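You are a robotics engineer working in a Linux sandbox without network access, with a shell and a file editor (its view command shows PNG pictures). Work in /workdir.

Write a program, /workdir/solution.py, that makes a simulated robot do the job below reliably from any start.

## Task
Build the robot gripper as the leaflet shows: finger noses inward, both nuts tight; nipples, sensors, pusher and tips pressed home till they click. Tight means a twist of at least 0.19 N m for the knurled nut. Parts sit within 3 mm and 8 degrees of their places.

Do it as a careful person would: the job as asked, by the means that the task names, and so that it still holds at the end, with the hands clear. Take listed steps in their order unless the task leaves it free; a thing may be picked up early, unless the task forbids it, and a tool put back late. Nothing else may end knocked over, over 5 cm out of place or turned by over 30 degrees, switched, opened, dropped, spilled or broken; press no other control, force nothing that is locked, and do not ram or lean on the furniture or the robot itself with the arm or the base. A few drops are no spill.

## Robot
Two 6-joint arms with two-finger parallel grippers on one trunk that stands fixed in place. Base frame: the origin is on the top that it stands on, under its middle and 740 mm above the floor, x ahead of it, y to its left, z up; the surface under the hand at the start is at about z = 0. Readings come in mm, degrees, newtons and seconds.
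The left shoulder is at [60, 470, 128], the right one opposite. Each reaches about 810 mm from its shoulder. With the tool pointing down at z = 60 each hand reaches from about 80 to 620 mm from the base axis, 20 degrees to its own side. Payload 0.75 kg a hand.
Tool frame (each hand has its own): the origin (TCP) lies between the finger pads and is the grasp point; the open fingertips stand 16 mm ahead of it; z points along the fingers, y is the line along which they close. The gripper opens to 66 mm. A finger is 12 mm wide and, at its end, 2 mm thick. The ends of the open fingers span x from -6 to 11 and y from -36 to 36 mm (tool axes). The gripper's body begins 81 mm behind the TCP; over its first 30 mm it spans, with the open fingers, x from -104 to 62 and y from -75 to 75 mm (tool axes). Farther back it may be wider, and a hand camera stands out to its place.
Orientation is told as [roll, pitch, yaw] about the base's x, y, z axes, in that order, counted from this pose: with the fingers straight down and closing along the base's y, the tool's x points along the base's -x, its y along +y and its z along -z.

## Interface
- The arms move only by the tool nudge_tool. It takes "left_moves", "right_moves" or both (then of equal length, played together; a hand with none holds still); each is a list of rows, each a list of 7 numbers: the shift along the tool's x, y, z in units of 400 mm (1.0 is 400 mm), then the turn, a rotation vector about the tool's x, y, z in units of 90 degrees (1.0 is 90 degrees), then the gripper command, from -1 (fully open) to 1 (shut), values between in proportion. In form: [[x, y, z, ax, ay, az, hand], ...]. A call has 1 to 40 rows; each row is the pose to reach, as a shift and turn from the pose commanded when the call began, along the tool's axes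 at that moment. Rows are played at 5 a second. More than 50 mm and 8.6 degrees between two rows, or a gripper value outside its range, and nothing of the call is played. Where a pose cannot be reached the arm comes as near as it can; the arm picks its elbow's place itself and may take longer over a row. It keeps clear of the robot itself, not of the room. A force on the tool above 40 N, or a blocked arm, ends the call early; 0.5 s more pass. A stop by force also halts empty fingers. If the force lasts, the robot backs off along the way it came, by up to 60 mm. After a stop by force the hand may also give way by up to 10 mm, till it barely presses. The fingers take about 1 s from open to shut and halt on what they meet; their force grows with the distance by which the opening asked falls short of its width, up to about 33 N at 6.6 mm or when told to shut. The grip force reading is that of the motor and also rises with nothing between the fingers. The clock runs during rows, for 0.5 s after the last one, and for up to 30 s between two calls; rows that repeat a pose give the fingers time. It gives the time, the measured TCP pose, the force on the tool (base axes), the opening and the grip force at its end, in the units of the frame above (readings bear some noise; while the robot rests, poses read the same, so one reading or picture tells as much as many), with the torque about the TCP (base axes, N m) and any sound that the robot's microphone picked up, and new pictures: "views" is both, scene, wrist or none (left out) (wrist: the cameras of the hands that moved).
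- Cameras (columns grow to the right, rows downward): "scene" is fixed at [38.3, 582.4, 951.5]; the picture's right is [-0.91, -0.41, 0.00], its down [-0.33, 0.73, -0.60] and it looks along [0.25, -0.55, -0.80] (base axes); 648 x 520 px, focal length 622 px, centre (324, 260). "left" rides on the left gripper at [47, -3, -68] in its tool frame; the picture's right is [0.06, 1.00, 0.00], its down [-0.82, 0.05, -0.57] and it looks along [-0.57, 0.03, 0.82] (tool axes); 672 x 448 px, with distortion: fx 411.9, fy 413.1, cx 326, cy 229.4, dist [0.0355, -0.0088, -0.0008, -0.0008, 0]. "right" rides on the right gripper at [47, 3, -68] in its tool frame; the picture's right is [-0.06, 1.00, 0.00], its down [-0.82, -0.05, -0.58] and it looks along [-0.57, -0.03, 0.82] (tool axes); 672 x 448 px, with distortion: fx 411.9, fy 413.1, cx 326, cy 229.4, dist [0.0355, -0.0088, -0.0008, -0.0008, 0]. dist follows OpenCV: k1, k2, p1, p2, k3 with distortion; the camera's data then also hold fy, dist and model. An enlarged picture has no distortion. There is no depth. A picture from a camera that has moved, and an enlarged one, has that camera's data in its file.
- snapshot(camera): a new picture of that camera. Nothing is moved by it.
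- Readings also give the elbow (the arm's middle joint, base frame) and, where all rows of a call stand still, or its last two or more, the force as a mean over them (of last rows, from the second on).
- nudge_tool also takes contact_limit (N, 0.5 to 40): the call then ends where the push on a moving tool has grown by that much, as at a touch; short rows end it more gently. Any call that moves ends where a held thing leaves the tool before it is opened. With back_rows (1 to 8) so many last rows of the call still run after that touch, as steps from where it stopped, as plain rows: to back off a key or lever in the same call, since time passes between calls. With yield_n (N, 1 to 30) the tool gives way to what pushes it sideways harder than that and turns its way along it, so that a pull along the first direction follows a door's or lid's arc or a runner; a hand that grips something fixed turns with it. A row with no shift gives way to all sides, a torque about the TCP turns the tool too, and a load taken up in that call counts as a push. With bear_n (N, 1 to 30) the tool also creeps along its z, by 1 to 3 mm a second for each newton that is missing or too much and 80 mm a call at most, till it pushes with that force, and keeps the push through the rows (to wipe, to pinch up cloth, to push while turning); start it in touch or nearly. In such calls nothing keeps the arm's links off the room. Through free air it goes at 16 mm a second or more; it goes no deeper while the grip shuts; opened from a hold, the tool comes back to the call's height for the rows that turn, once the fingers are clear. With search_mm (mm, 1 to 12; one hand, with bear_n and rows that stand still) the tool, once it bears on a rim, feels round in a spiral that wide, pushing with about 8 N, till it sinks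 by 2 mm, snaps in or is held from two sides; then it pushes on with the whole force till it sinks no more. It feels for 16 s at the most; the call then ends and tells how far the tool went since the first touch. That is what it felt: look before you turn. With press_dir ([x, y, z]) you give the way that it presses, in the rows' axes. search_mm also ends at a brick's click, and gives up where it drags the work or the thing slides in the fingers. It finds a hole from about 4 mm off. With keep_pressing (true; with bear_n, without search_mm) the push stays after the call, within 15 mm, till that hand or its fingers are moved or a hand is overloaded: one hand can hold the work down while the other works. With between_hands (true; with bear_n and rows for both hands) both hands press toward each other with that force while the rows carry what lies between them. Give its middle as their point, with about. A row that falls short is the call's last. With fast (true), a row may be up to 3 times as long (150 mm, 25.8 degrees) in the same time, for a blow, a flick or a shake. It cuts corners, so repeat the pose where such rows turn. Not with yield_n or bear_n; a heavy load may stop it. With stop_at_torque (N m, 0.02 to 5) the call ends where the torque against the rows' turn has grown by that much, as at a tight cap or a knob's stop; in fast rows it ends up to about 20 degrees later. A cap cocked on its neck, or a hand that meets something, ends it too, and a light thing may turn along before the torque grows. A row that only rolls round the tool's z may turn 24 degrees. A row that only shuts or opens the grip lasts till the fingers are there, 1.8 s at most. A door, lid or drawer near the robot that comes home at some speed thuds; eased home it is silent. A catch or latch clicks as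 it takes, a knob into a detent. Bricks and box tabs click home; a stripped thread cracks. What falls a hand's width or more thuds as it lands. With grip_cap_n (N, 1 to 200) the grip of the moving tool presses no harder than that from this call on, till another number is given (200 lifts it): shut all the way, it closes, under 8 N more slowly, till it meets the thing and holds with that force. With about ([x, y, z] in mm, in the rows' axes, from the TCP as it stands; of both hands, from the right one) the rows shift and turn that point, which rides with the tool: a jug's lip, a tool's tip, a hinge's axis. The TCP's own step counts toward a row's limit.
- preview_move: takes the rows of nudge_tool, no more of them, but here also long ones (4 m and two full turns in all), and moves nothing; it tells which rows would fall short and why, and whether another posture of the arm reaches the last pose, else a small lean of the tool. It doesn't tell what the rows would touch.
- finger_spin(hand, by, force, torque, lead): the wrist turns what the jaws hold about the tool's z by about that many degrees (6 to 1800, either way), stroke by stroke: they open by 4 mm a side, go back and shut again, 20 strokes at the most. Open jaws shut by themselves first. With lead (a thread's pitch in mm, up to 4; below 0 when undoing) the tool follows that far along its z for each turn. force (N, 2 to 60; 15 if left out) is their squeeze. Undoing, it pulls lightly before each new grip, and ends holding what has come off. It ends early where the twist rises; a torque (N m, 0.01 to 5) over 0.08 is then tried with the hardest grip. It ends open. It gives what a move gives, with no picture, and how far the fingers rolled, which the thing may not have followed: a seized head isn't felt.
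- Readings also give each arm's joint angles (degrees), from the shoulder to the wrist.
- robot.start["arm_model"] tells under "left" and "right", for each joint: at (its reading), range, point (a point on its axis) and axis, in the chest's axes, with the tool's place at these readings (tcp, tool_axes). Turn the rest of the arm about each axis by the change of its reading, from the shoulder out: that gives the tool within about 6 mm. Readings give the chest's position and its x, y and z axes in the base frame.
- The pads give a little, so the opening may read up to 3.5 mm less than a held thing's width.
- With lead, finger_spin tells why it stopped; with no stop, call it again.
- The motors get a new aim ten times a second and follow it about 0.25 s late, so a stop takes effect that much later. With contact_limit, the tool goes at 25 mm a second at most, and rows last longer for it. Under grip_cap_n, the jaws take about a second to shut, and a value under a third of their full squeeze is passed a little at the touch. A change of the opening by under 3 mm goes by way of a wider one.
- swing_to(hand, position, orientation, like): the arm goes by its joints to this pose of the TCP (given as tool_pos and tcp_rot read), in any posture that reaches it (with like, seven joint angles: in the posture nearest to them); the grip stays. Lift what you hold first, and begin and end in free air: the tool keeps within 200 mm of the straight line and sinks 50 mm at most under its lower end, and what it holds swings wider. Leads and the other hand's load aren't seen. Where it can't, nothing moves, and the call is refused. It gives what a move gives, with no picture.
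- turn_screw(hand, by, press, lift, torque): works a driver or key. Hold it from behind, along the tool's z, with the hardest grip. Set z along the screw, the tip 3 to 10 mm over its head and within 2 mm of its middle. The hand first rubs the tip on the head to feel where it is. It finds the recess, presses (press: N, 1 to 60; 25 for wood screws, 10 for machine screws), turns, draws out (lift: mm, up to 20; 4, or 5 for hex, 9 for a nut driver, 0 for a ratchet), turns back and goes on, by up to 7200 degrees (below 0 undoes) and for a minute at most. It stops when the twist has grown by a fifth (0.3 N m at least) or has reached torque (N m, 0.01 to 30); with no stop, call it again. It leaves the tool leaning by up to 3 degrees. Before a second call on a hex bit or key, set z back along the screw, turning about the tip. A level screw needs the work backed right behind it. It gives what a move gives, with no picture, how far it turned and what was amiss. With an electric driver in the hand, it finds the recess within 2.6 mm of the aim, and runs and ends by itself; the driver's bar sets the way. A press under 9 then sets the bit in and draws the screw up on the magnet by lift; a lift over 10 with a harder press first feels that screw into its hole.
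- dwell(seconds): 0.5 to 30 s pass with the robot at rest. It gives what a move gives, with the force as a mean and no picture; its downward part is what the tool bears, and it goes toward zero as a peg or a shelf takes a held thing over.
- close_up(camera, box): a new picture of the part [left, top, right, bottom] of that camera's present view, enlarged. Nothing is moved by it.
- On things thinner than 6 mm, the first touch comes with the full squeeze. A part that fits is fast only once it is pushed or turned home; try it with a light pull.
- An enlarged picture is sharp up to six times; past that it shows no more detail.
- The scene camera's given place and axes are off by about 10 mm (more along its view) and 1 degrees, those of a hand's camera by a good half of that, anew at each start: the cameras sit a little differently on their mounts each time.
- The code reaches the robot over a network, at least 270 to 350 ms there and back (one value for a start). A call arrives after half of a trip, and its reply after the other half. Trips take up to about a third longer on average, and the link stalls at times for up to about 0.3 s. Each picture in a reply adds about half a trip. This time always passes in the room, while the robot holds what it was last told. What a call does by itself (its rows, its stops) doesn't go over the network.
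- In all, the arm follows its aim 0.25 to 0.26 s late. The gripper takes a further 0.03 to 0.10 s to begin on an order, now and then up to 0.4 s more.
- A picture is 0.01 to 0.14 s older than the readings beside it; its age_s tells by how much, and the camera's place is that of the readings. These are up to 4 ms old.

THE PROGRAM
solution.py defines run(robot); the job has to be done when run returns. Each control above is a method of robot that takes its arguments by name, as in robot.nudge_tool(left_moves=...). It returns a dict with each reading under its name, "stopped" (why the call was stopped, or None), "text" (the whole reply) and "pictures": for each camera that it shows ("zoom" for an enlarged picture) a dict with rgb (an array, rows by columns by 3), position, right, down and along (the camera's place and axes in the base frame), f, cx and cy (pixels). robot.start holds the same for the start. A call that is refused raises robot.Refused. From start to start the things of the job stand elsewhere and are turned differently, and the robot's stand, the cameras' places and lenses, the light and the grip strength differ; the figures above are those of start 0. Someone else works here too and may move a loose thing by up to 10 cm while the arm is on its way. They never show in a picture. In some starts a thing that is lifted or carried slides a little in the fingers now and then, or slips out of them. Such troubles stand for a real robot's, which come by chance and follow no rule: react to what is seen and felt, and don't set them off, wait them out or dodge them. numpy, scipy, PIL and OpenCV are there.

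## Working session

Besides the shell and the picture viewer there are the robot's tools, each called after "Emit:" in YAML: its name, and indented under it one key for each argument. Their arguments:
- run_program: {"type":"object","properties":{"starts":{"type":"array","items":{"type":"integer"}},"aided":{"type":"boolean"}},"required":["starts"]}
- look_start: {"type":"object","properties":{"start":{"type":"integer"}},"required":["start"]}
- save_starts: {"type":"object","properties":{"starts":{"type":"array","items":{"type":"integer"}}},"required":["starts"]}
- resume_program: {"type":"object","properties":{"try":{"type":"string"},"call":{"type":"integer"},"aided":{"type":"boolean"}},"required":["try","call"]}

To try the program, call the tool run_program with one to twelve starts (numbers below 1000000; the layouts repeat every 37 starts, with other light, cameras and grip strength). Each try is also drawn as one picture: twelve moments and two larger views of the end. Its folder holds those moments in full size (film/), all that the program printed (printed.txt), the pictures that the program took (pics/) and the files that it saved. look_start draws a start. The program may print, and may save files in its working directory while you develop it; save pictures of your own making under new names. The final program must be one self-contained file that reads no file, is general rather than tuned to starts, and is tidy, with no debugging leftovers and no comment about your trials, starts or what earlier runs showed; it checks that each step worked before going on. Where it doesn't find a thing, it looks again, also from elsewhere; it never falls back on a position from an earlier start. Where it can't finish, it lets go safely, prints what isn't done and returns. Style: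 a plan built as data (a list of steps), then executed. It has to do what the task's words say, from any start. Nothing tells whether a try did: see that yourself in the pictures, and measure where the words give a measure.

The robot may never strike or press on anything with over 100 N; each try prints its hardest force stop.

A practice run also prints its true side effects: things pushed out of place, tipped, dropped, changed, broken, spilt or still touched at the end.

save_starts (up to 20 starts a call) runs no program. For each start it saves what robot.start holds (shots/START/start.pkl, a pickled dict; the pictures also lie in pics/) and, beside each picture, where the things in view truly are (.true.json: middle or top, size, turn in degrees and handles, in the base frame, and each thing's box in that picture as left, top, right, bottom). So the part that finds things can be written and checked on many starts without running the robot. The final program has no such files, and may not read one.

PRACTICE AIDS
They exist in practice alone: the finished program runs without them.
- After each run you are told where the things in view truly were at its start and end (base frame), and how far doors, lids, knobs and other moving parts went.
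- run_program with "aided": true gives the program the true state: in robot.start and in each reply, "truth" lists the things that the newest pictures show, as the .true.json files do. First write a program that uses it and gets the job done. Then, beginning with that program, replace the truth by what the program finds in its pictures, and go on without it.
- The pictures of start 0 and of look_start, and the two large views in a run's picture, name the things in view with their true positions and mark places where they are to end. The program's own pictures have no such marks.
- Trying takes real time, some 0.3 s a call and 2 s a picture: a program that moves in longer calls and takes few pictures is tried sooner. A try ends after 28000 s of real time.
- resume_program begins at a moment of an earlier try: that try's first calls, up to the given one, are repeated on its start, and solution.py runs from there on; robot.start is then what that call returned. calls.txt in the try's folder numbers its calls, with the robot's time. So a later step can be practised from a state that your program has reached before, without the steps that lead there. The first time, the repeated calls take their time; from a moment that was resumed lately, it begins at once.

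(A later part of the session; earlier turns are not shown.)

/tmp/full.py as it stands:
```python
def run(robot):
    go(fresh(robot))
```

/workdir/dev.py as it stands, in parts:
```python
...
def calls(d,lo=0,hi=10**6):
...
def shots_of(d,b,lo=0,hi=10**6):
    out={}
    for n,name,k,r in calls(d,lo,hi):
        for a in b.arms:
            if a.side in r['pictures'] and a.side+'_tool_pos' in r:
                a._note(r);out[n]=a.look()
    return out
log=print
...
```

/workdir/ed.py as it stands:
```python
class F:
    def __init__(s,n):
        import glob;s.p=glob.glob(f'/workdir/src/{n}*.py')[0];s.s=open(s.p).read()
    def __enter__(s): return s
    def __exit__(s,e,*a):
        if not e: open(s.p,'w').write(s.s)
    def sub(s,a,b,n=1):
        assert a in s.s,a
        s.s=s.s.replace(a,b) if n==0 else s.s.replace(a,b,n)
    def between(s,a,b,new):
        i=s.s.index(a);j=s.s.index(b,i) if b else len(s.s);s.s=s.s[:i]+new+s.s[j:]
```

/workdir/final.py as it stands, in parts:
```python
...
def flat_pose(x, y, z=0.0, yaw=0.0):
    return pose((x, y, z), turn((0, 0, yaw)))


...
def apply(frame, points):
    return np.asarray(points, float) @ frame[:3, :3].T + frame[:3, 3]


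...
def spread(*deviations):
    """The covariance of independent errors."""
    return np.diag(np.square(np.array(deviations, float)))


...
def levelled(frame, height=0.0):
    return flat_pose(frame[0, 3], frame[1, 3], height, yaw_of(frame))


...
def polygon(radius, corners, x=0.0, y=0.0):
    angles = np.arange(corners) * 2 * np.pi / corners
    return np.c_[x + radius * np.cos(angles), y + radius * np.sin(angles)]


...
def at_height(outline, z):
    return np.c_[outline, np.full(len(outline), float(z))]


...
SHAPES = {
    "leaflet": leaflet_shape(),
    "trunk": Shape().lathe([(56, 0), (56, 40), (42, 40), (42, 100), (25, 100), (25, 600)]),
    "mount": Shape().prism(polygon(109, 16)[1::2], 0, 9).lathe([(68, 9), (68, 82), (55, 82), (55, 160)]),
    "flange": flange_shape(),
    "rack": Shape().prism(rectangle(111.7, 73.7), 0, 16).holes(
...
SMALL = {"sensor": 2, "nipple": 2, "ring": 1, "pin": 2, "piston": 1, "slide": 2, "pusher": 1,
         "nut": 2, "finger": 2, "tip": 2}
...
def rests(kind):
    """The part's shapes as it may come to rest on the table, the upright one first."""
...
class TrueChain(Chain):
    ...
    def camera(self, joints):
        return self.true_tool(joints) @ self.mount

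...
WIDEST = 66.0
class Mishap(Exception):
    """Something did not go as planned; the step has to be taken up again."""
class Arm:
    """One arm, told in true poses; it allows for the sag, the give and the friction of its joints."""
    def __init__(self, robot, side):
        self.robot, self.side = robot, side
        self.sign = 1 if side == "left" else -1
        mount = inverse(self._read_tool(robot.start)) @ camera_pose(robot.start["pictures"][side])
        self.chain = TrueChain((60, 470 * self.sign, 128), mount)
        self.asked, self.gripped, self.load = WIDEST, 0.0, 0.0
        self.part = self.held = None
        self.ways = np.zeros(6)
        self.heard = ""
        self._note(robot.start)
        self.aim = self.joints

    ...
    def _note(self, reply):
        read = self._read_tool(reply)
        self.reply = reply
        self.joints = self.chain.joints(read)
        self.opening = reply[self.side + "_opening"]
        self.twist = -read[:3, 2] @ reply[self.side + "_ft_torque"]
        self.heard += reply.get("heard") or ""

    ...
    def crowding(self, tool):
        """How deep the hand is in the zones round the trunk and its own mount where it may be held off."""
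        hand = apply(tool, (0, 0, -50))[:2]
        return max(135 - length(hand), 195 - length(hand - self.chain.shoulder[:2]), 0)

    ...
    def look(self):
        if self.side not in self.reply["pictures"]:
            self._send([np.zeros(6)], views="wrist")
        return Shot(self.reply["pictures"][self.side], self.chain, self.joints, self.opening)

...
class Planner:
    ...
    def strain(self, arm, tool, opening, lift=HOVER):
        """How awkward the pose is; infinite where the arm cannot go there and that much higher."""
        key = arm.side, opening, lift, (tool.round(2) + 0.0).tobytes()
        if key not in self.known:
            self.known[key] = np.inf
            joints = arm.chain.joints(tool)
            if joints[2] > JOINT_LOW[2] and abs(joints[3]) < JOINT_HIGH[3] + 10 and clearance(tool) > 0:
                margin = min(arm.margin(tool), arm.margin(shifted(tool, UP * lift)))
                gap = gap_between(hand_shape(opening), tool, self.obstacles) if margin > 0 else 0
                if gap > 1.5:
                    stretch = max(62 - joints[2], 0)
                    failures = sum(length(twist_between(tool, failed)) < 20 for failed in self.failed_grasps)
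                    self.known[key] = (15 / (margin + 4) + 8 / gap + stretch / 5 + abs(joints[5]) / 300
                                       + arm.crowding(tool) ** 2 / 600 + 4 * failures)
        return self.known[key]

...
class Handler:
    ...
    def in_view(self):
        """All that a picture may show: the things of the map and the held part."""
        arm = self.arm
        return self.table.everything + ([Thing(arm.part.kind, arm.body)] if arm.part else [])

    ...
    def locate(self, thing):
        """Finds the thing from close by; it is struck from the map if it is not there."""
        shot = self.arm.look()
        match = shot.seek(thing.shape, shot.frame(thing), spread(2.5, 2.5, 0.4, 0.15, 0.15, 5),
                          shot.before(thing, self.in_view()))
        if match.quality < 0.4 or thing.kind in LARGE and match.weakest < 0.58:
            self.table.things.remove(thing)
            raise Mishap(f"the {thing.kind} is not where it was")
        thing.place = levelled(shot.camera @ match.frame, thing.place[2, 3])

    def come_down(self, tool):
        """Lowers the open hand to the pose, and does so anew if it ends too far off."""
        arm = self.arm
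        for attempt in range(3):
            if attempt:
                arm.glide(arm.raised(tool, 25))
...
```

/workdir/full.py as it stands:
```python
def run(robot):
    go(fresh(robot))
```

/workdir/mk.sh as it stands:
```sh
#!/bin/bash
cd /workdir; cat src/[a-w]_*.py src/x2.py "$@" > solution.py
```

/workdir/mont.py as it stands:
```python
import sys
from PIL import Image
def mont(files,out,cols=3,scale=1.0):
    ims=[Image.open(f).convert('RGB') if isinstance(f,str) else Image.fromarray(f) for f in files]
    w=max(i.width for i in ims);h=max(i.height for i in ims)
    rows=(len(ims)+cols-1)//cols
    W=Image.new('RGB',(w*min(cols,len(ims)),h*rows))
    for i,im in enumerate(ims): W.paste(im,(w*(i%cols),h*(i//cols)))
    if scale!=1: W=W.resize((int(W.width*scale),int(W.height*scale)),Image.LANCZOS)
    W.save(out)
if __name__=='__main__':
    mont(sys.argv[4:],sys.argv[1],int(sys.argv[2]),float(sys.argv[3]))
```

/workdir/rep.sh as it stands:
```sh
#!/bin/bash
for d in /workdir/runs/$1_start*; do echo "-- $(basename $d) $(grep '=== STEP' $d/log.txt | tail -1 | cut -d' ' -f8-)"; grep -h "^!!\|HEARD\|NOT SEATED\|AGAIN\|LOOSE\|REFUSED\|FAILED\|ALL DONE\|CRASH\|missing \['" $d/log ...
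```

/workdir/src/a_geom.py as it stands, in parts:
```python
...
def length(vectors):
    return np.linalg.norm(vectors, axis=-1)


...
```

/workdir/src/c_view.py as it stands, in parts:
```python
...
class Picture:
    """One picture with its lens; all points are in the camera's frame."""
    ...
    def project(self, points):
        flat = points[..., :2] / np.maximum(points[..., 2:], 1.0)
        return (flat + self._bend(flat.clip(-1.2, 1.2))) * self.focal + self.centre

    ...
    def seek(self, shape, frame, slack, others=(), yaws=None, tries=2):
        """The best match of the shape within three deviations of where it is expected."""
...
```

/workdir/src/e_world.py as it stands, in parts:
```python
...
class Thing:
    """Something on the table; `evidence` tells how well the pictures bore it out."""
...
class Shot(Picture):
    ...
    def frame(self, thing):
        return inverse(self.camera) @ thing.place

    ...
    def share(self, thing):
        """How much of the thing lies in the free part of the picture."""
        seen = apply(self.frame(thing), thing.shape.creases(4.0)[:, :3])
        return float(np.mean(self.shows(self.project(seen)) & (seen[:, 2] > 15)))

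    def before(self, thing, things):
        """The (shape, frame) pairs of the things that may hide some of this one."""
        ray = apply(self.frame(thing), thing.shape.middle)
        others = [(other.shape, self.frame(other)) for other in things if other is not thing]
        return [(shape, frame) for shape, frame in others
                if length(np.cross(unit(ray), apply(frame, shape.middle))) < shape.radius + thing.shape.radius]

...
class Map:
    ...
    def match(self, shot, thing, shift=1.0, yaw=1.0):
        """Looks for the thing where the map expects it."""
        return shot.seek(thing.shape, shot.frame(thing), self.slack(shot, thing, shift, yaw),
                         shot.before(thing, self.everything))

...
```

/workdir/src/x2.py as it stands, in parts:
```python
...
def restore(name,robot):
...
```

View /tmp/a.png

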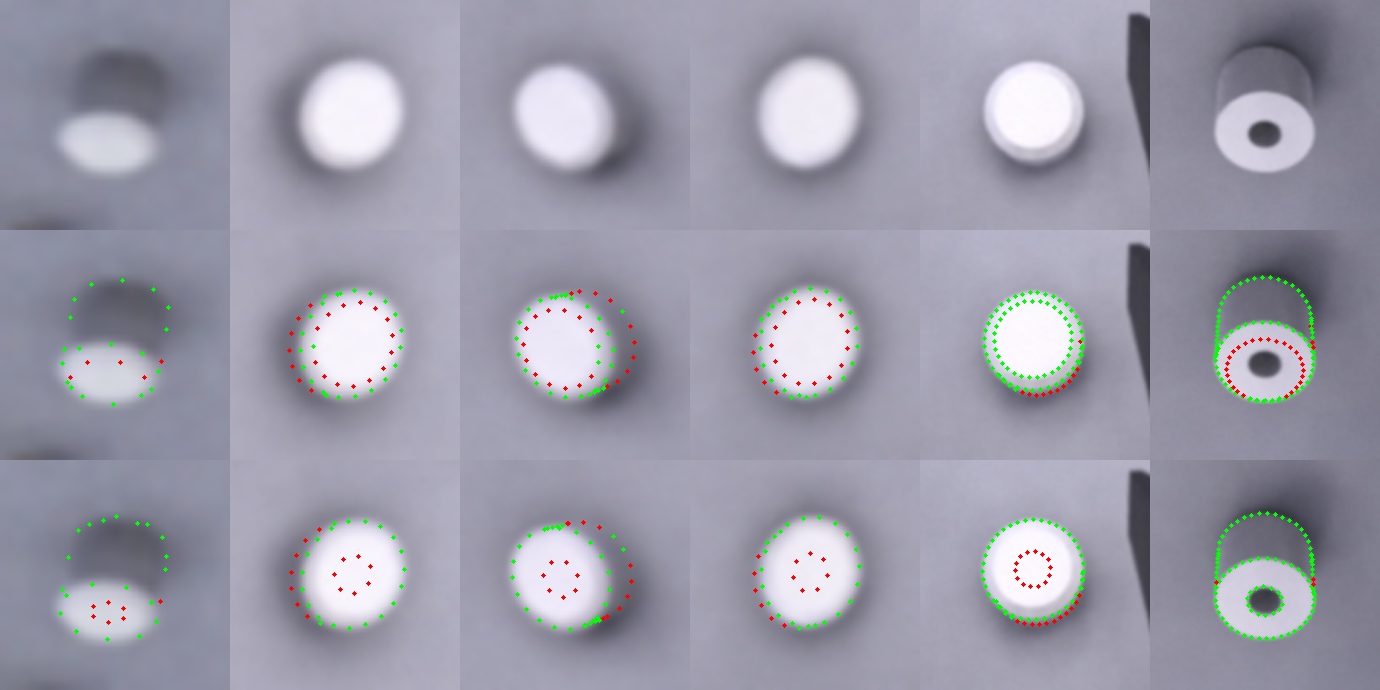

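```bash
cd /workdir && sed -n 127,273p src/a_geom.py; cat > q.py <<'E'
from dev import *
Q={};seen=set()
for d in sorted(glob.glob('runs/05[0367]_start*'),reverse=True):
    s=d.split('start')[1]
    if s in seen or not os.path.exists(d+'/s63.pkl'): continue
    seen.add(s)
    b=restore(d+'/s63.pkl',None);S=list(shots_of(d[5:],b,0,63).values())
    for t in b.table.things:
        if t.kind in SMALL:
            t.shape=SHAPES[t.kind]
            v=sorted([x for x in S if x.share(t)>.9],key=lambda x:length(x.camera[:2,3]-t.spot))[:4]
            ms=[b.table.match(x,t,1,2) for x in v]
            Q.setdefault(t.kind,[]).append((round(np.mean([m.quality for m in ms if len(m.points)>10]),2),s))
for k,v in Q.items(): v.sort();print(k,[(float(a),b) for a,b in v[:5]],v[len(v)//2][0])
E
python3 q.py 2>&1 | tail -12
```

```text
class Shape:
    """Convex solids, and the edges of them that a camera can see."""

    FACES = 14

    def __init__(self):
        self.members = [(self, pose())]
        self.solids, self.lines, self.circles, self.cones = [], [], [], []
        self.planes = np.zeros((0, self.FACES, 4))
        self.corners = np.zeros((0, 3))
        self._creases = {}

    @property
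    def rest(self):
        """The pose of the part itself, which may lie tipped, in this shape."""
        return self.members[0][1]

    @property
    def is_round(self):
        return all(not shape.lines and abs(frame[2, 2]) > 0.99 for shape, frame in self.members)

    def solid(self, corners, planes=None):
        if planes is None:
            planes = np.unique(ConvexHull(corners).equations.round(4), axis=0)
        self.planes = np.r_[self.planes, np.resize(planes, (1, self.FACES, 4))]
        self.solids.append(corners)
        self.corners = np.r_[self.corners, corners]
        self.middle = (self.corners.min(0) + self.corners.max(0)) / 2
        self.radius = length(self.corners - self.middle).max()
        return self

    def loop(self, outline, z):
        corners = at_height(outline, z)
        self.lines += zip(corners, np.roll(corners, 1, 0))
        return self

    def prism(self, outline, low, high, top=None):
        top = outline if top is None else top
        self.lines += zip(at_height(outline, low), at_height(top, high))
        if top is outline:
            self.loop(outline, low)
        return self.loop(top, high).solid(np.r_[at_height(outline, low), at_height(top, high)])

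    def lathe(self, profile, x=0.0, y=0.0):
        """A turned body, from its (radius, height) pairs."""
        self.circles += [(x, y, z, r) for r, z in profile]
        for (r0, z0), (r1, z1) in zip(profile, profile[1:]):
            if z1 > z0:
                self.cones.append((x, y, r0, z0, r1, z1))
                self.solid(np.r_[at_height(polygon(r0, 12, x, y), z0),
                                 at_height(polygon(r1, 12, x, y), z1)])
        return self

    def holes(self, radius, z, places):
        self.circles += [(x, y, z, radius) for x, y in places]
        return self

    def distances(self, points):
        """About how far each point (own frame) is from the shape; below zero inside it."""
        return (self.planes[..., :3] @ points.T + self.planes[..., 3:]).max(1).min(0)

    def hides(self, points, eye, grow=-0.12):
        """Which of the points this shape hides from the eye (both in its own frame)."""
        hidden = np.zeros(len(points), bool)
        rays = unit(points - eye)
        near = length(np.cross(rays, self.middle - eye)) < self.radius + abs(grow) + 1
        if near.any():
            normals = self.planes[..., :3].reshape(-1, 3).astype(np.float32)
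            offsets = (self.planes[..., 3].ravel() - grow).astype(np.float32)
            shape = (-1,) + self.planes.shape[:2]
            start = (points[near].astype(np.float32) @ normals.T + offsets).reshape(shape)
            slope = (normals @ eye.astype(np.float32) + offsets).reshape(shape) - start
            crossing = -start / np.where(abs(slope) < 1e-6, np.float32(1e-6), slope)
            inward = slope <= -1e-6
            enter = np.where(inward, crossing, 0).max(2).clip(0)
            leave = np.where(inward, 1, crossing).min(2).clip(None, 1)
            hidden[near] = (enter < leave).any(1)
        return hidden

    @staticmethod
    def _along(lines, spacing):
        rows = [np.zeros((0, 6))]
        for start, end in lines:
            count = int(round(length(end - start) / spacing))
            if count:
                share = (np.arange(count)[:, None] + 0.5) / count
                rows.append(np.c_[start + share * (end - start),
                                  np.tile(unit(end - start), (count, 1))])
        return np.concatenate(rows)

    def _own_creases(self, spacing):
        rows = [self._along(self.lines, spacing)]
        for x, y, z, radius in self.circles:
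            ring = polygon(1, max(6, int(2 * np.pi * radius / spacing)))
            rows.append(np.c_[at_height(ring * radius + (x, y), z),
                              at_height(ring[:, ::-1] * (-1, 1), 0)])
        return np.concatenate(rows)

    def _own_outlines(self, eye, spacing):
        outlines = []
        for x, y, r0, z0, r1, z1 in self.cones:
            reach = np.hypot(eye[0] - x, eye[1] - y)
            radius = r0 + (r1 - r0) * (eye[2] - z0) / (z1 - z0)
            if abs(radius) < reach:
                for side in (-1, 1):
                    angle = np.arctan2(eye[1] - y, eye[0] - x) + side * np.arccos(radius / reach)
                    c, s = np.cos(angle), np.sin(angle)
                    outlines.append((np.array([x + r0 * c, y + r0 * s, z0]),
                                     np.array([x + r1 * c, y + r1 * s, z1])))
        return self._along(outlines, spacing)

    def creases(self, spacing):
        if spacing not in self._creases:
            self._creases[spacing] = np.concatenate(
                [moved_edges(frame, shape._own_creases(spacing)) for shape, frame in self.members])
        return self._creases[spacing]

    def edges(self, eye, spacing):
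        """Points on the edges and on the outlines for this eye, and their directions."""
        spacing = 2 ** (round(2 * np.log2(spacing)) / 2)
        rows = np.concatenate([self.creases(spacing)] + [
            moved_edges(frame, shape._own_outlines(apply(inverse(frame), eye), spacing))
            for shape, frame in self.members])
        return rows[:, :3], rows[:, 3:]

    @cached_property
    def centre_of_mass(self):
        axes = np.linspace(self.corners.min(0), self.corners.max(0), 41)[1::2]
        grid = np.array(list(itertools.product(*axes.T)))
        return grid[self.distances(grid) < 0].mean(0)


def group(members):
    """Several shapes, each at its frame, taken as one."""
    whole = Shape()
    whole.members = members
    for shape, frame in members:
        for corners, planes in zip(shape.solids, shape.planes):
            whole.solid(apply(frame, corners), planes @ inverse(frame))
    return whole


def tipped(shape, down):
    """The shape on the table, with this direction of its own pointing down."""
    rotation = turn_onto(down, -UP)
    centre = rotation @ shape.centre_of_mass
    return group([(shape, pose((-centre[0], -centre[1], (shape.corners @ down).max()), rotation))])
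sensor [(0.61, '48'), (0.63, '21'), (0.64, '39'), (0.64, '46'), (0.65, '20')] 0.69
pin [(0.6, '60'), (0.63, '56'), (0.68, '50'), (0.69, '46'), (0.72, '21')] 0.85
tip [(0.75, '56'), (0.76, '51'), (0.76, '55'), (0.77, '50'), (0.77, '62')] 0.86
pusher [(0.55, '21'), (0.55, '56'), (0.57, '39'), (0.61, '46'), (0.65, '58')] 0.71
nipple [(0.68, '44'), (0.7, '21'), (0.75, '46'), (0.76, '39'), (0.76, '40')] 0.83
nut [(0.72, '39'), (0.72, '39'), (0.72, '55'), (0.75, '21'), (0.76, '20')] 0.84
ring [(0.89, '74'), (0.9, '21'), (0.9, '50'), (0.9, '56'), (0.91, '47')] 0.93
finger [(0.65, '20'), (0.65, '24'), (0.65, '47'), (0.66, '20'), (0.66, '22')] 0.73
slide [(0.72, '20'), (0.73, '50'), (0.74, '20'), (0.75, '56'), (0.76, '21')] 0.82
piston [(0.73, '46'), (0.74, '39'), (0.74, '56'), (0.74, '63'), (0.75, '23')] 0.79
```

```bash
cd /workdir && python3 - <<'E'
from ed import F
with F('a_') as f:
    f.sub("""        for x, y, z, radius in self.circles:
            ring = polygon(1, max(6, int(2 * np.pi * radius / spacing)))
            rows.append(np.c_[at_height(ring * radius + (x, y), z),
                              at_height(ring[:, ::-1] * (-1, 1), 0)])
""","""        for x, y, z, radius in self.circles:
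            apart = np.array(self.circles) - (x, y, z, radius)
            blurred = (abs(apart).max(1) < spacing) & (apart[:, 3] > 0)
            if not blurred.any():
                ring = polygon(1, max(6, int(2 * np.pi * radius / spacing)))
                rows.append(np.c_[at_height(ring * radius + (x, y), z),
                                  at_height(ring[:, ::-1] * (-1, 1), 0)])
""")
E
python3 q.py 2>&1 | tail -12
```

```text
sensor [(0.72, '46'), (0.73, '45'), (0.74, '20'), (0.74, '39'), (0.75, '21')] 0.79
pin [(0.61, '56'), (0.62, '60'), (0.66, '50'), (0.68, '21'), (0.68, '24')] 0.84
tip [(0.82, '21'), (0.84, '55'), (0.85, '51'), (0.85, '58'), (0.86, '56')] 0.9
pusher [(0.77, '56'), (0.78, '39'), (0.79, '20'), (0.79, '21'), (0.79, '46')] 0.83
nipple [(0.67, '44'), (0.7, '21'), (0.74, '46'), (0.76, '39'), (0.76, '40')] 0.83
nut [(0.72, '39'), (0.72, '39'), (0.72, '55'), (0.75, '21'), (0.76, '20')] 0.84
ring [(0.89, '74'), (0.9, '21'), (0.9, '50'), (0.9, '56'), (0.91, '47')] 0.93
finger [(0.65, '24'), (0.65, '47'), (0.66, '20'), (0.66, '22'), (0.67, '20')] 0.73
slide [(0.72, '20'), (0.73, '50'), (0.74, '20'), (0.75, '56'), (0.76, '21')] 0.82
piston [(0.73, '56'), (0.75, '23'), (0.75, '46'), (0.75, '53'), (0.76, '20')] 0.79
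```

```bash
cd /workdir && python3 - <<'E'
from ed import F
with F('i_') as f:
    f.sub("""        shot = self.arm.look()
        match = shot.seek(thing.shape, shot.frame(thing), spread(2.5, 2.5, 0.4, 0.15, 0.15, 5),
                          shot.before(thing, self.in_view()))
""","""        shot, slack = self.arm.look(), spread(2.5, 2.5, 0.4, 0.15, 0.15, 5)
        others = shot.before(thing, self.in_view())
        match = shot.seek(thing.shape, shot.frame(thing), slack, others)
""")
    f.sub("""        thing.place = levelled(shot.camera @ match.frame, thing.place[2, 3])
""","""        thing.place = levelled(shot.camera @ match.frame, thing.place[2, 3])
        for shape in rests(thing.kind) if thing.shape.is_round else []:
            if shape.is_round and shape is not thing.shape:
                if shot.seek(shape, match.frame, slack, others).evidence > match.evidence + 0.7:
                    thing.shape = shape
                    raise Mishap(f"the {thing.kind} is the other way up")
""")
with F('f_') as f:
    f.sub("""        self.asked, self.gripped, self.load = WIDEST, 0.0, 0.0
""","""        self.glare = Picture(robot.start["pictures"][side]).glare.mean()
        self.asked, self.gripped, self.load = WIDEST, 0.0, 0.0
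""")
with F('h_') as f:
    f.sub("+ arm.crowding(tool) ** 2 / 600 + 4 * failures)","+ arm.crowding(tool) ** 2 / 600 + 4 * failures + 4 * arm.glare)")
E
cat >> dev.py <<'E'
Arm.glare=0
def crop(s,th,m,sz=230,mm=22):
    c=s.project(apply(m.frame,th.shape.middle));r=int(mm*s.focal[0]/apply(m.frame,th.shape.middle)[2]);k=sz/(2*r)
    im=cv2.resize(cv2.getRectSubPix(np.uint8(s.smooth),(2*r,2*r),tuple(c)),(sz,sz),interpolation=cv2.INTER_CUBIC);raw=im.copy()
    for p,sc in zip(s.project(apply(m.frame,m.points)),m.scores):
        cv2.circle(im,tuple(((p-c)*k+sz/2).astype(int).tolist()),2,(0,255,0) if sc>.5 else (255,0,0),-1)
    return raw,im
E
cat > q.py <<'E'
from dev import *
import re
# close-range regression: flipped vs upright evidence at each 'seen' of a round part
D={}
for d in sorted(glob.glob('runs/05[67]_start*')):
    L=open(d+'/log.txt').read().split('\n');items=[]
    for i,l in enumerate(L):
        m=re.match(r'## (\d+) (pusher|tip|nut) 0 \[\s*(\S+)\s+(\S+?)\]',l)
        if m:
            n=next((int(x.split()[0]) for x in L[i:i+8] if ' seen ' in x),None)
            if n: items.append((n,m[2],float(m[3]),float(m[4])))
    if not items: continue
    b=restore(d+'/s63.pkl',None);C={c[0]:c for c in calls(d[5:],items[0][0],items[-1][0])}
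    for n,k,x,y in items:
        r=C[n][3];a=next(a for a in b.arms if a.side in r['pictures']);a._note(r);s=a.look()
        sl=spread(2.5,2.5,.4,.15,.15,5);m=s.seek(SHAPES[k],s.frame(Thing(k,flat_pose(x,y))),sl)
        o=s.seek([x for x in rests(k)[1:] if x.is_round][0],m.frame,sl)
        D.setdefault(k,[]).append((round(float(o.evidence-m.evidence),1),d[5:],n))
for k,v in D.items(): v.sort();print(k,len(v),v[0],v[-4:])
E
python3 q.py; (python3 resurvey.py 057_start74 057_start56 057_start60 050_start21 053_start39 053_start46 057_start55 056_start48 056_start40 056_start43> /tmp/r1.txt &) ; python3 resurvey.py 050_start20 050_start24 050_start50 046_start7 046_start14 057_start62 056_start47 056_start23 050_start45 053_start25; sleep 20; cat /tmp/r1.txt
```

```text
pusher 37 (-4.6, '057_start53', 492) [(1.7, '057_start56', 671), (1.7, '057_start56', 935), (1.8, '057_start56', 1131), (1.8, '057_start56', 1263)]
nut 49 (-7.0, '057_start57', 470) [(-3.5, '056_start38', 690), (-3.4, '056_start55', 644), (-3.0, '057_start58', 456), (-0.7, '056_start43', 519)]
tip 46 (-4.3, '056_start43', 868) [(-1.6, '056_start42', 778), (-1.5, '057_start57', 838), (-1.3, '057_start55', 815), (-1.0, '057_start63', 957)]
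050_start20 ['gcfrh', 'rf'] [] off [-4. -1.] worst finger 2.1 J1 [0.6, -1.5] leaf [559.  91.] 61
050_start24 ['gcfrh', 'fr'] [] off [-5. -0.] worst cover 1.7 J1 [-0.6, 0.2] leaf [559.  41.] 43
050_start50 ['chfgr', 'rf'] [] off [2. 4.] worst pusher 2.1 J1 [0.0, -1.5] leaf [502.  89.] 53
046_start7 ['cghf', 'rf'] [] off [1. 2.] worst housing 4.2 J1 [1.7, 1.0] leaf [513. -68.] 75
046_start14 ['gcfrh', 'rf'] [] off [-1. -2.] worst piston 2.7 J1 [0.7, -0.8] leaf [569. 112.] 74
057_start62 ['gcfh', 'rf'] [] off [-4. -4.] worst piston 6.3 J1 [-1.0, -0.2] leaf [520. -47.] 53
056_start47 ['chfg', 'hfr'] [] off [-3. -2.] worst guide 5.4 J1 [-0.0, -0.8] leaf [488.  24.] 50
056_start23 ['gchf', 'fr'] [] off [-8.  1.] worst slide 1.1 J1 [0.6, -0.6] leaf [ 491. -105.] 60
Still running in the background as job /tmp/bash_jobs.1000/58a1be411013 (pid 29718).
```

```bash
cd /workdir && tail -n +12 /tmp/bash_jobs.1000/58a1be411013/stdout | head -2; cat /tmp/r1.txt; ./rep.sh 057 120 6 | grep -v "^$" | head -70
```

```text
050_start45 ['gcfrh', 'rf'] [] off [ 4. -3.] worst cover 3.6 J1 [-0.0, 0.8] leaf [559. 108.] 83
053_start25 ['gfh', 'rf'] [] off [-4. -3.] worst piston 7.1 J1 [-1.0, -0.2] leaf [518. -46.] 46
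057_start74 ['chg', 'frg'] [] off [-2. -1.] worst housing 2.0 J1 [-0.7, -0.3] leaf [520. -30.] 73
057_start56 ['cfrhg', 'fr'] [] off [ 2. -1.] worst cover 1.8 J1 [0.1, 0.2] leaf [472.  99.] 59
057_start60 ['cghf', 'fr'] [] off [-9.  1.] worst pin 7.6 J1 [0.6, -0.6] leaf [ 490. -105.] 59
050_start21 ['gcfrh', 'rfh'] [] off [ 2. -4.] worst guide 6.0 J1 [-1.2, -0.4] leaf [529. 231.] 61
053_start39 ['hgcfr', 'rf'] [] off [ 2. -2.] worst cover 6.0 J1 [-1.1, 0.5] leaf [554. 118.] 55
053_start46 ['hcgfr', 'fr'] [] off [-3.  1.] worst cover 2.5 J1 [-0.0, 1.0] leaf [507. 118.] 66
057_start55 ['hcgfr', 'rfc'] [] off [4. 2.] worst housing 4.1 J1 [0.5, 0.5] leaf [562. -11.] 52
056_start48 ['gfchr', 'rf'] [] off [-4.  1.] worst guide 1.8 J1 [-0.2, 0.3] leaf [558. 210.] 57
056_start40 ['cfgrh', 'rf'] [] off [-1.  2.] worst guide 2.8 J1 [-0.2, 0.7] leaf [555.  43.] 59
056_start43 ['gcfrh', 'rf'] [] off [2. 3.] worst guide 3.6 J1 [-1.1, 0.4] leaf [507. 137.] 43
-- 057_start53 call 881 t 1760.3
NOT SEATED [1.11 0.18 6.43]
NOT SEATED [-0.41 -1.56 16.27]
ALL DONE []
-- 057_start55 call 812 t 1577.1
!! 103 the nipple is not where it was [ 388.42 -106.29 70.94] 218.1
NOT SEATED [-0.1 0.38 4.17]
ALL DONE []
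-- 057_start56 call 1372 t 2515.0
NOT SEATED [ 0.56 3.01 11.94]
!! 602 the part slipped out of the fingers [369.83 339.44 58.75] 787.6
NOT SEATED [-0.93 2.46 8.95]
NOT SEATED [-1.25 2.5 9.02]
NOT SEATED [-0.96 1.27 8.95]
NOT SEATED [1.29 1.09 8.91]
-- 057_start57 call 850 t 1720.7
ALL DONE []
-- 057_start58 call 742 t 1520.7
ALL DONE []
-- 057_start59 call 893 t 1535.5
271 HEARD thud
!! 271 the part slipped out of the fingers [288.63 225.06 203.42] 459.8
ALL DONE []
-- 057_start60 call 806 t 1559.2
!! 234 the housing is not where it was [171.45 -6.82 67.81] 459.6
ALL DONE []
-- 057_start62 call 953 t 1872.7
!! 326 the piston is not where it was [ 461.78 -459.34 72.6 ] 624.6
!! 446 the part slipped out of the fingers [168.26 18.94 201.85] 858.4
ALL DONE []
-- 057_start63 call 953 t 1824.1
NOT SEATED [6.62 0.17 9.74]
!! 285 the housing is not where it was [119.43 194.67 65.99] 485.1
NOT SEATED [ 0.2 -3.44 8.14]
NOT SEATED [ 2.52 0.2 15.59]
NOT SEATED [ 1.81 0.56 15.79]
ALL DONE []
-- 057_start74 call 391 t 995.5
SURVEY missing ['housing'] 82 [('cover', array([407., 274.]), 0.0), ('flange', array([289., -18.]), 0.0), ('rack', array
!! 213 no housing is there to be taken [312.1 -55.72 77.57] 402.0
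!! 277 no housing is there to be taken [418.36 438. 234. ] 598.2
!! 334 no housing is there to be taken [ 358.59 -496.12 235.17] 794.5
!! 391 the flange is not to be seen [358.45 496.54 234.95] 995.5
!! 448 no housing is there to be taken [ 358.18 -496.92 235.18] 1238.3
```

```bash
cd /workdir && ./mk.sh full.py && python3 fin.py && wc -l solution.py final.py
```

```text
lines 2209 unused []
undefined set()
long []
  2313 solution.py
  2208 final.py
  4521 total
```

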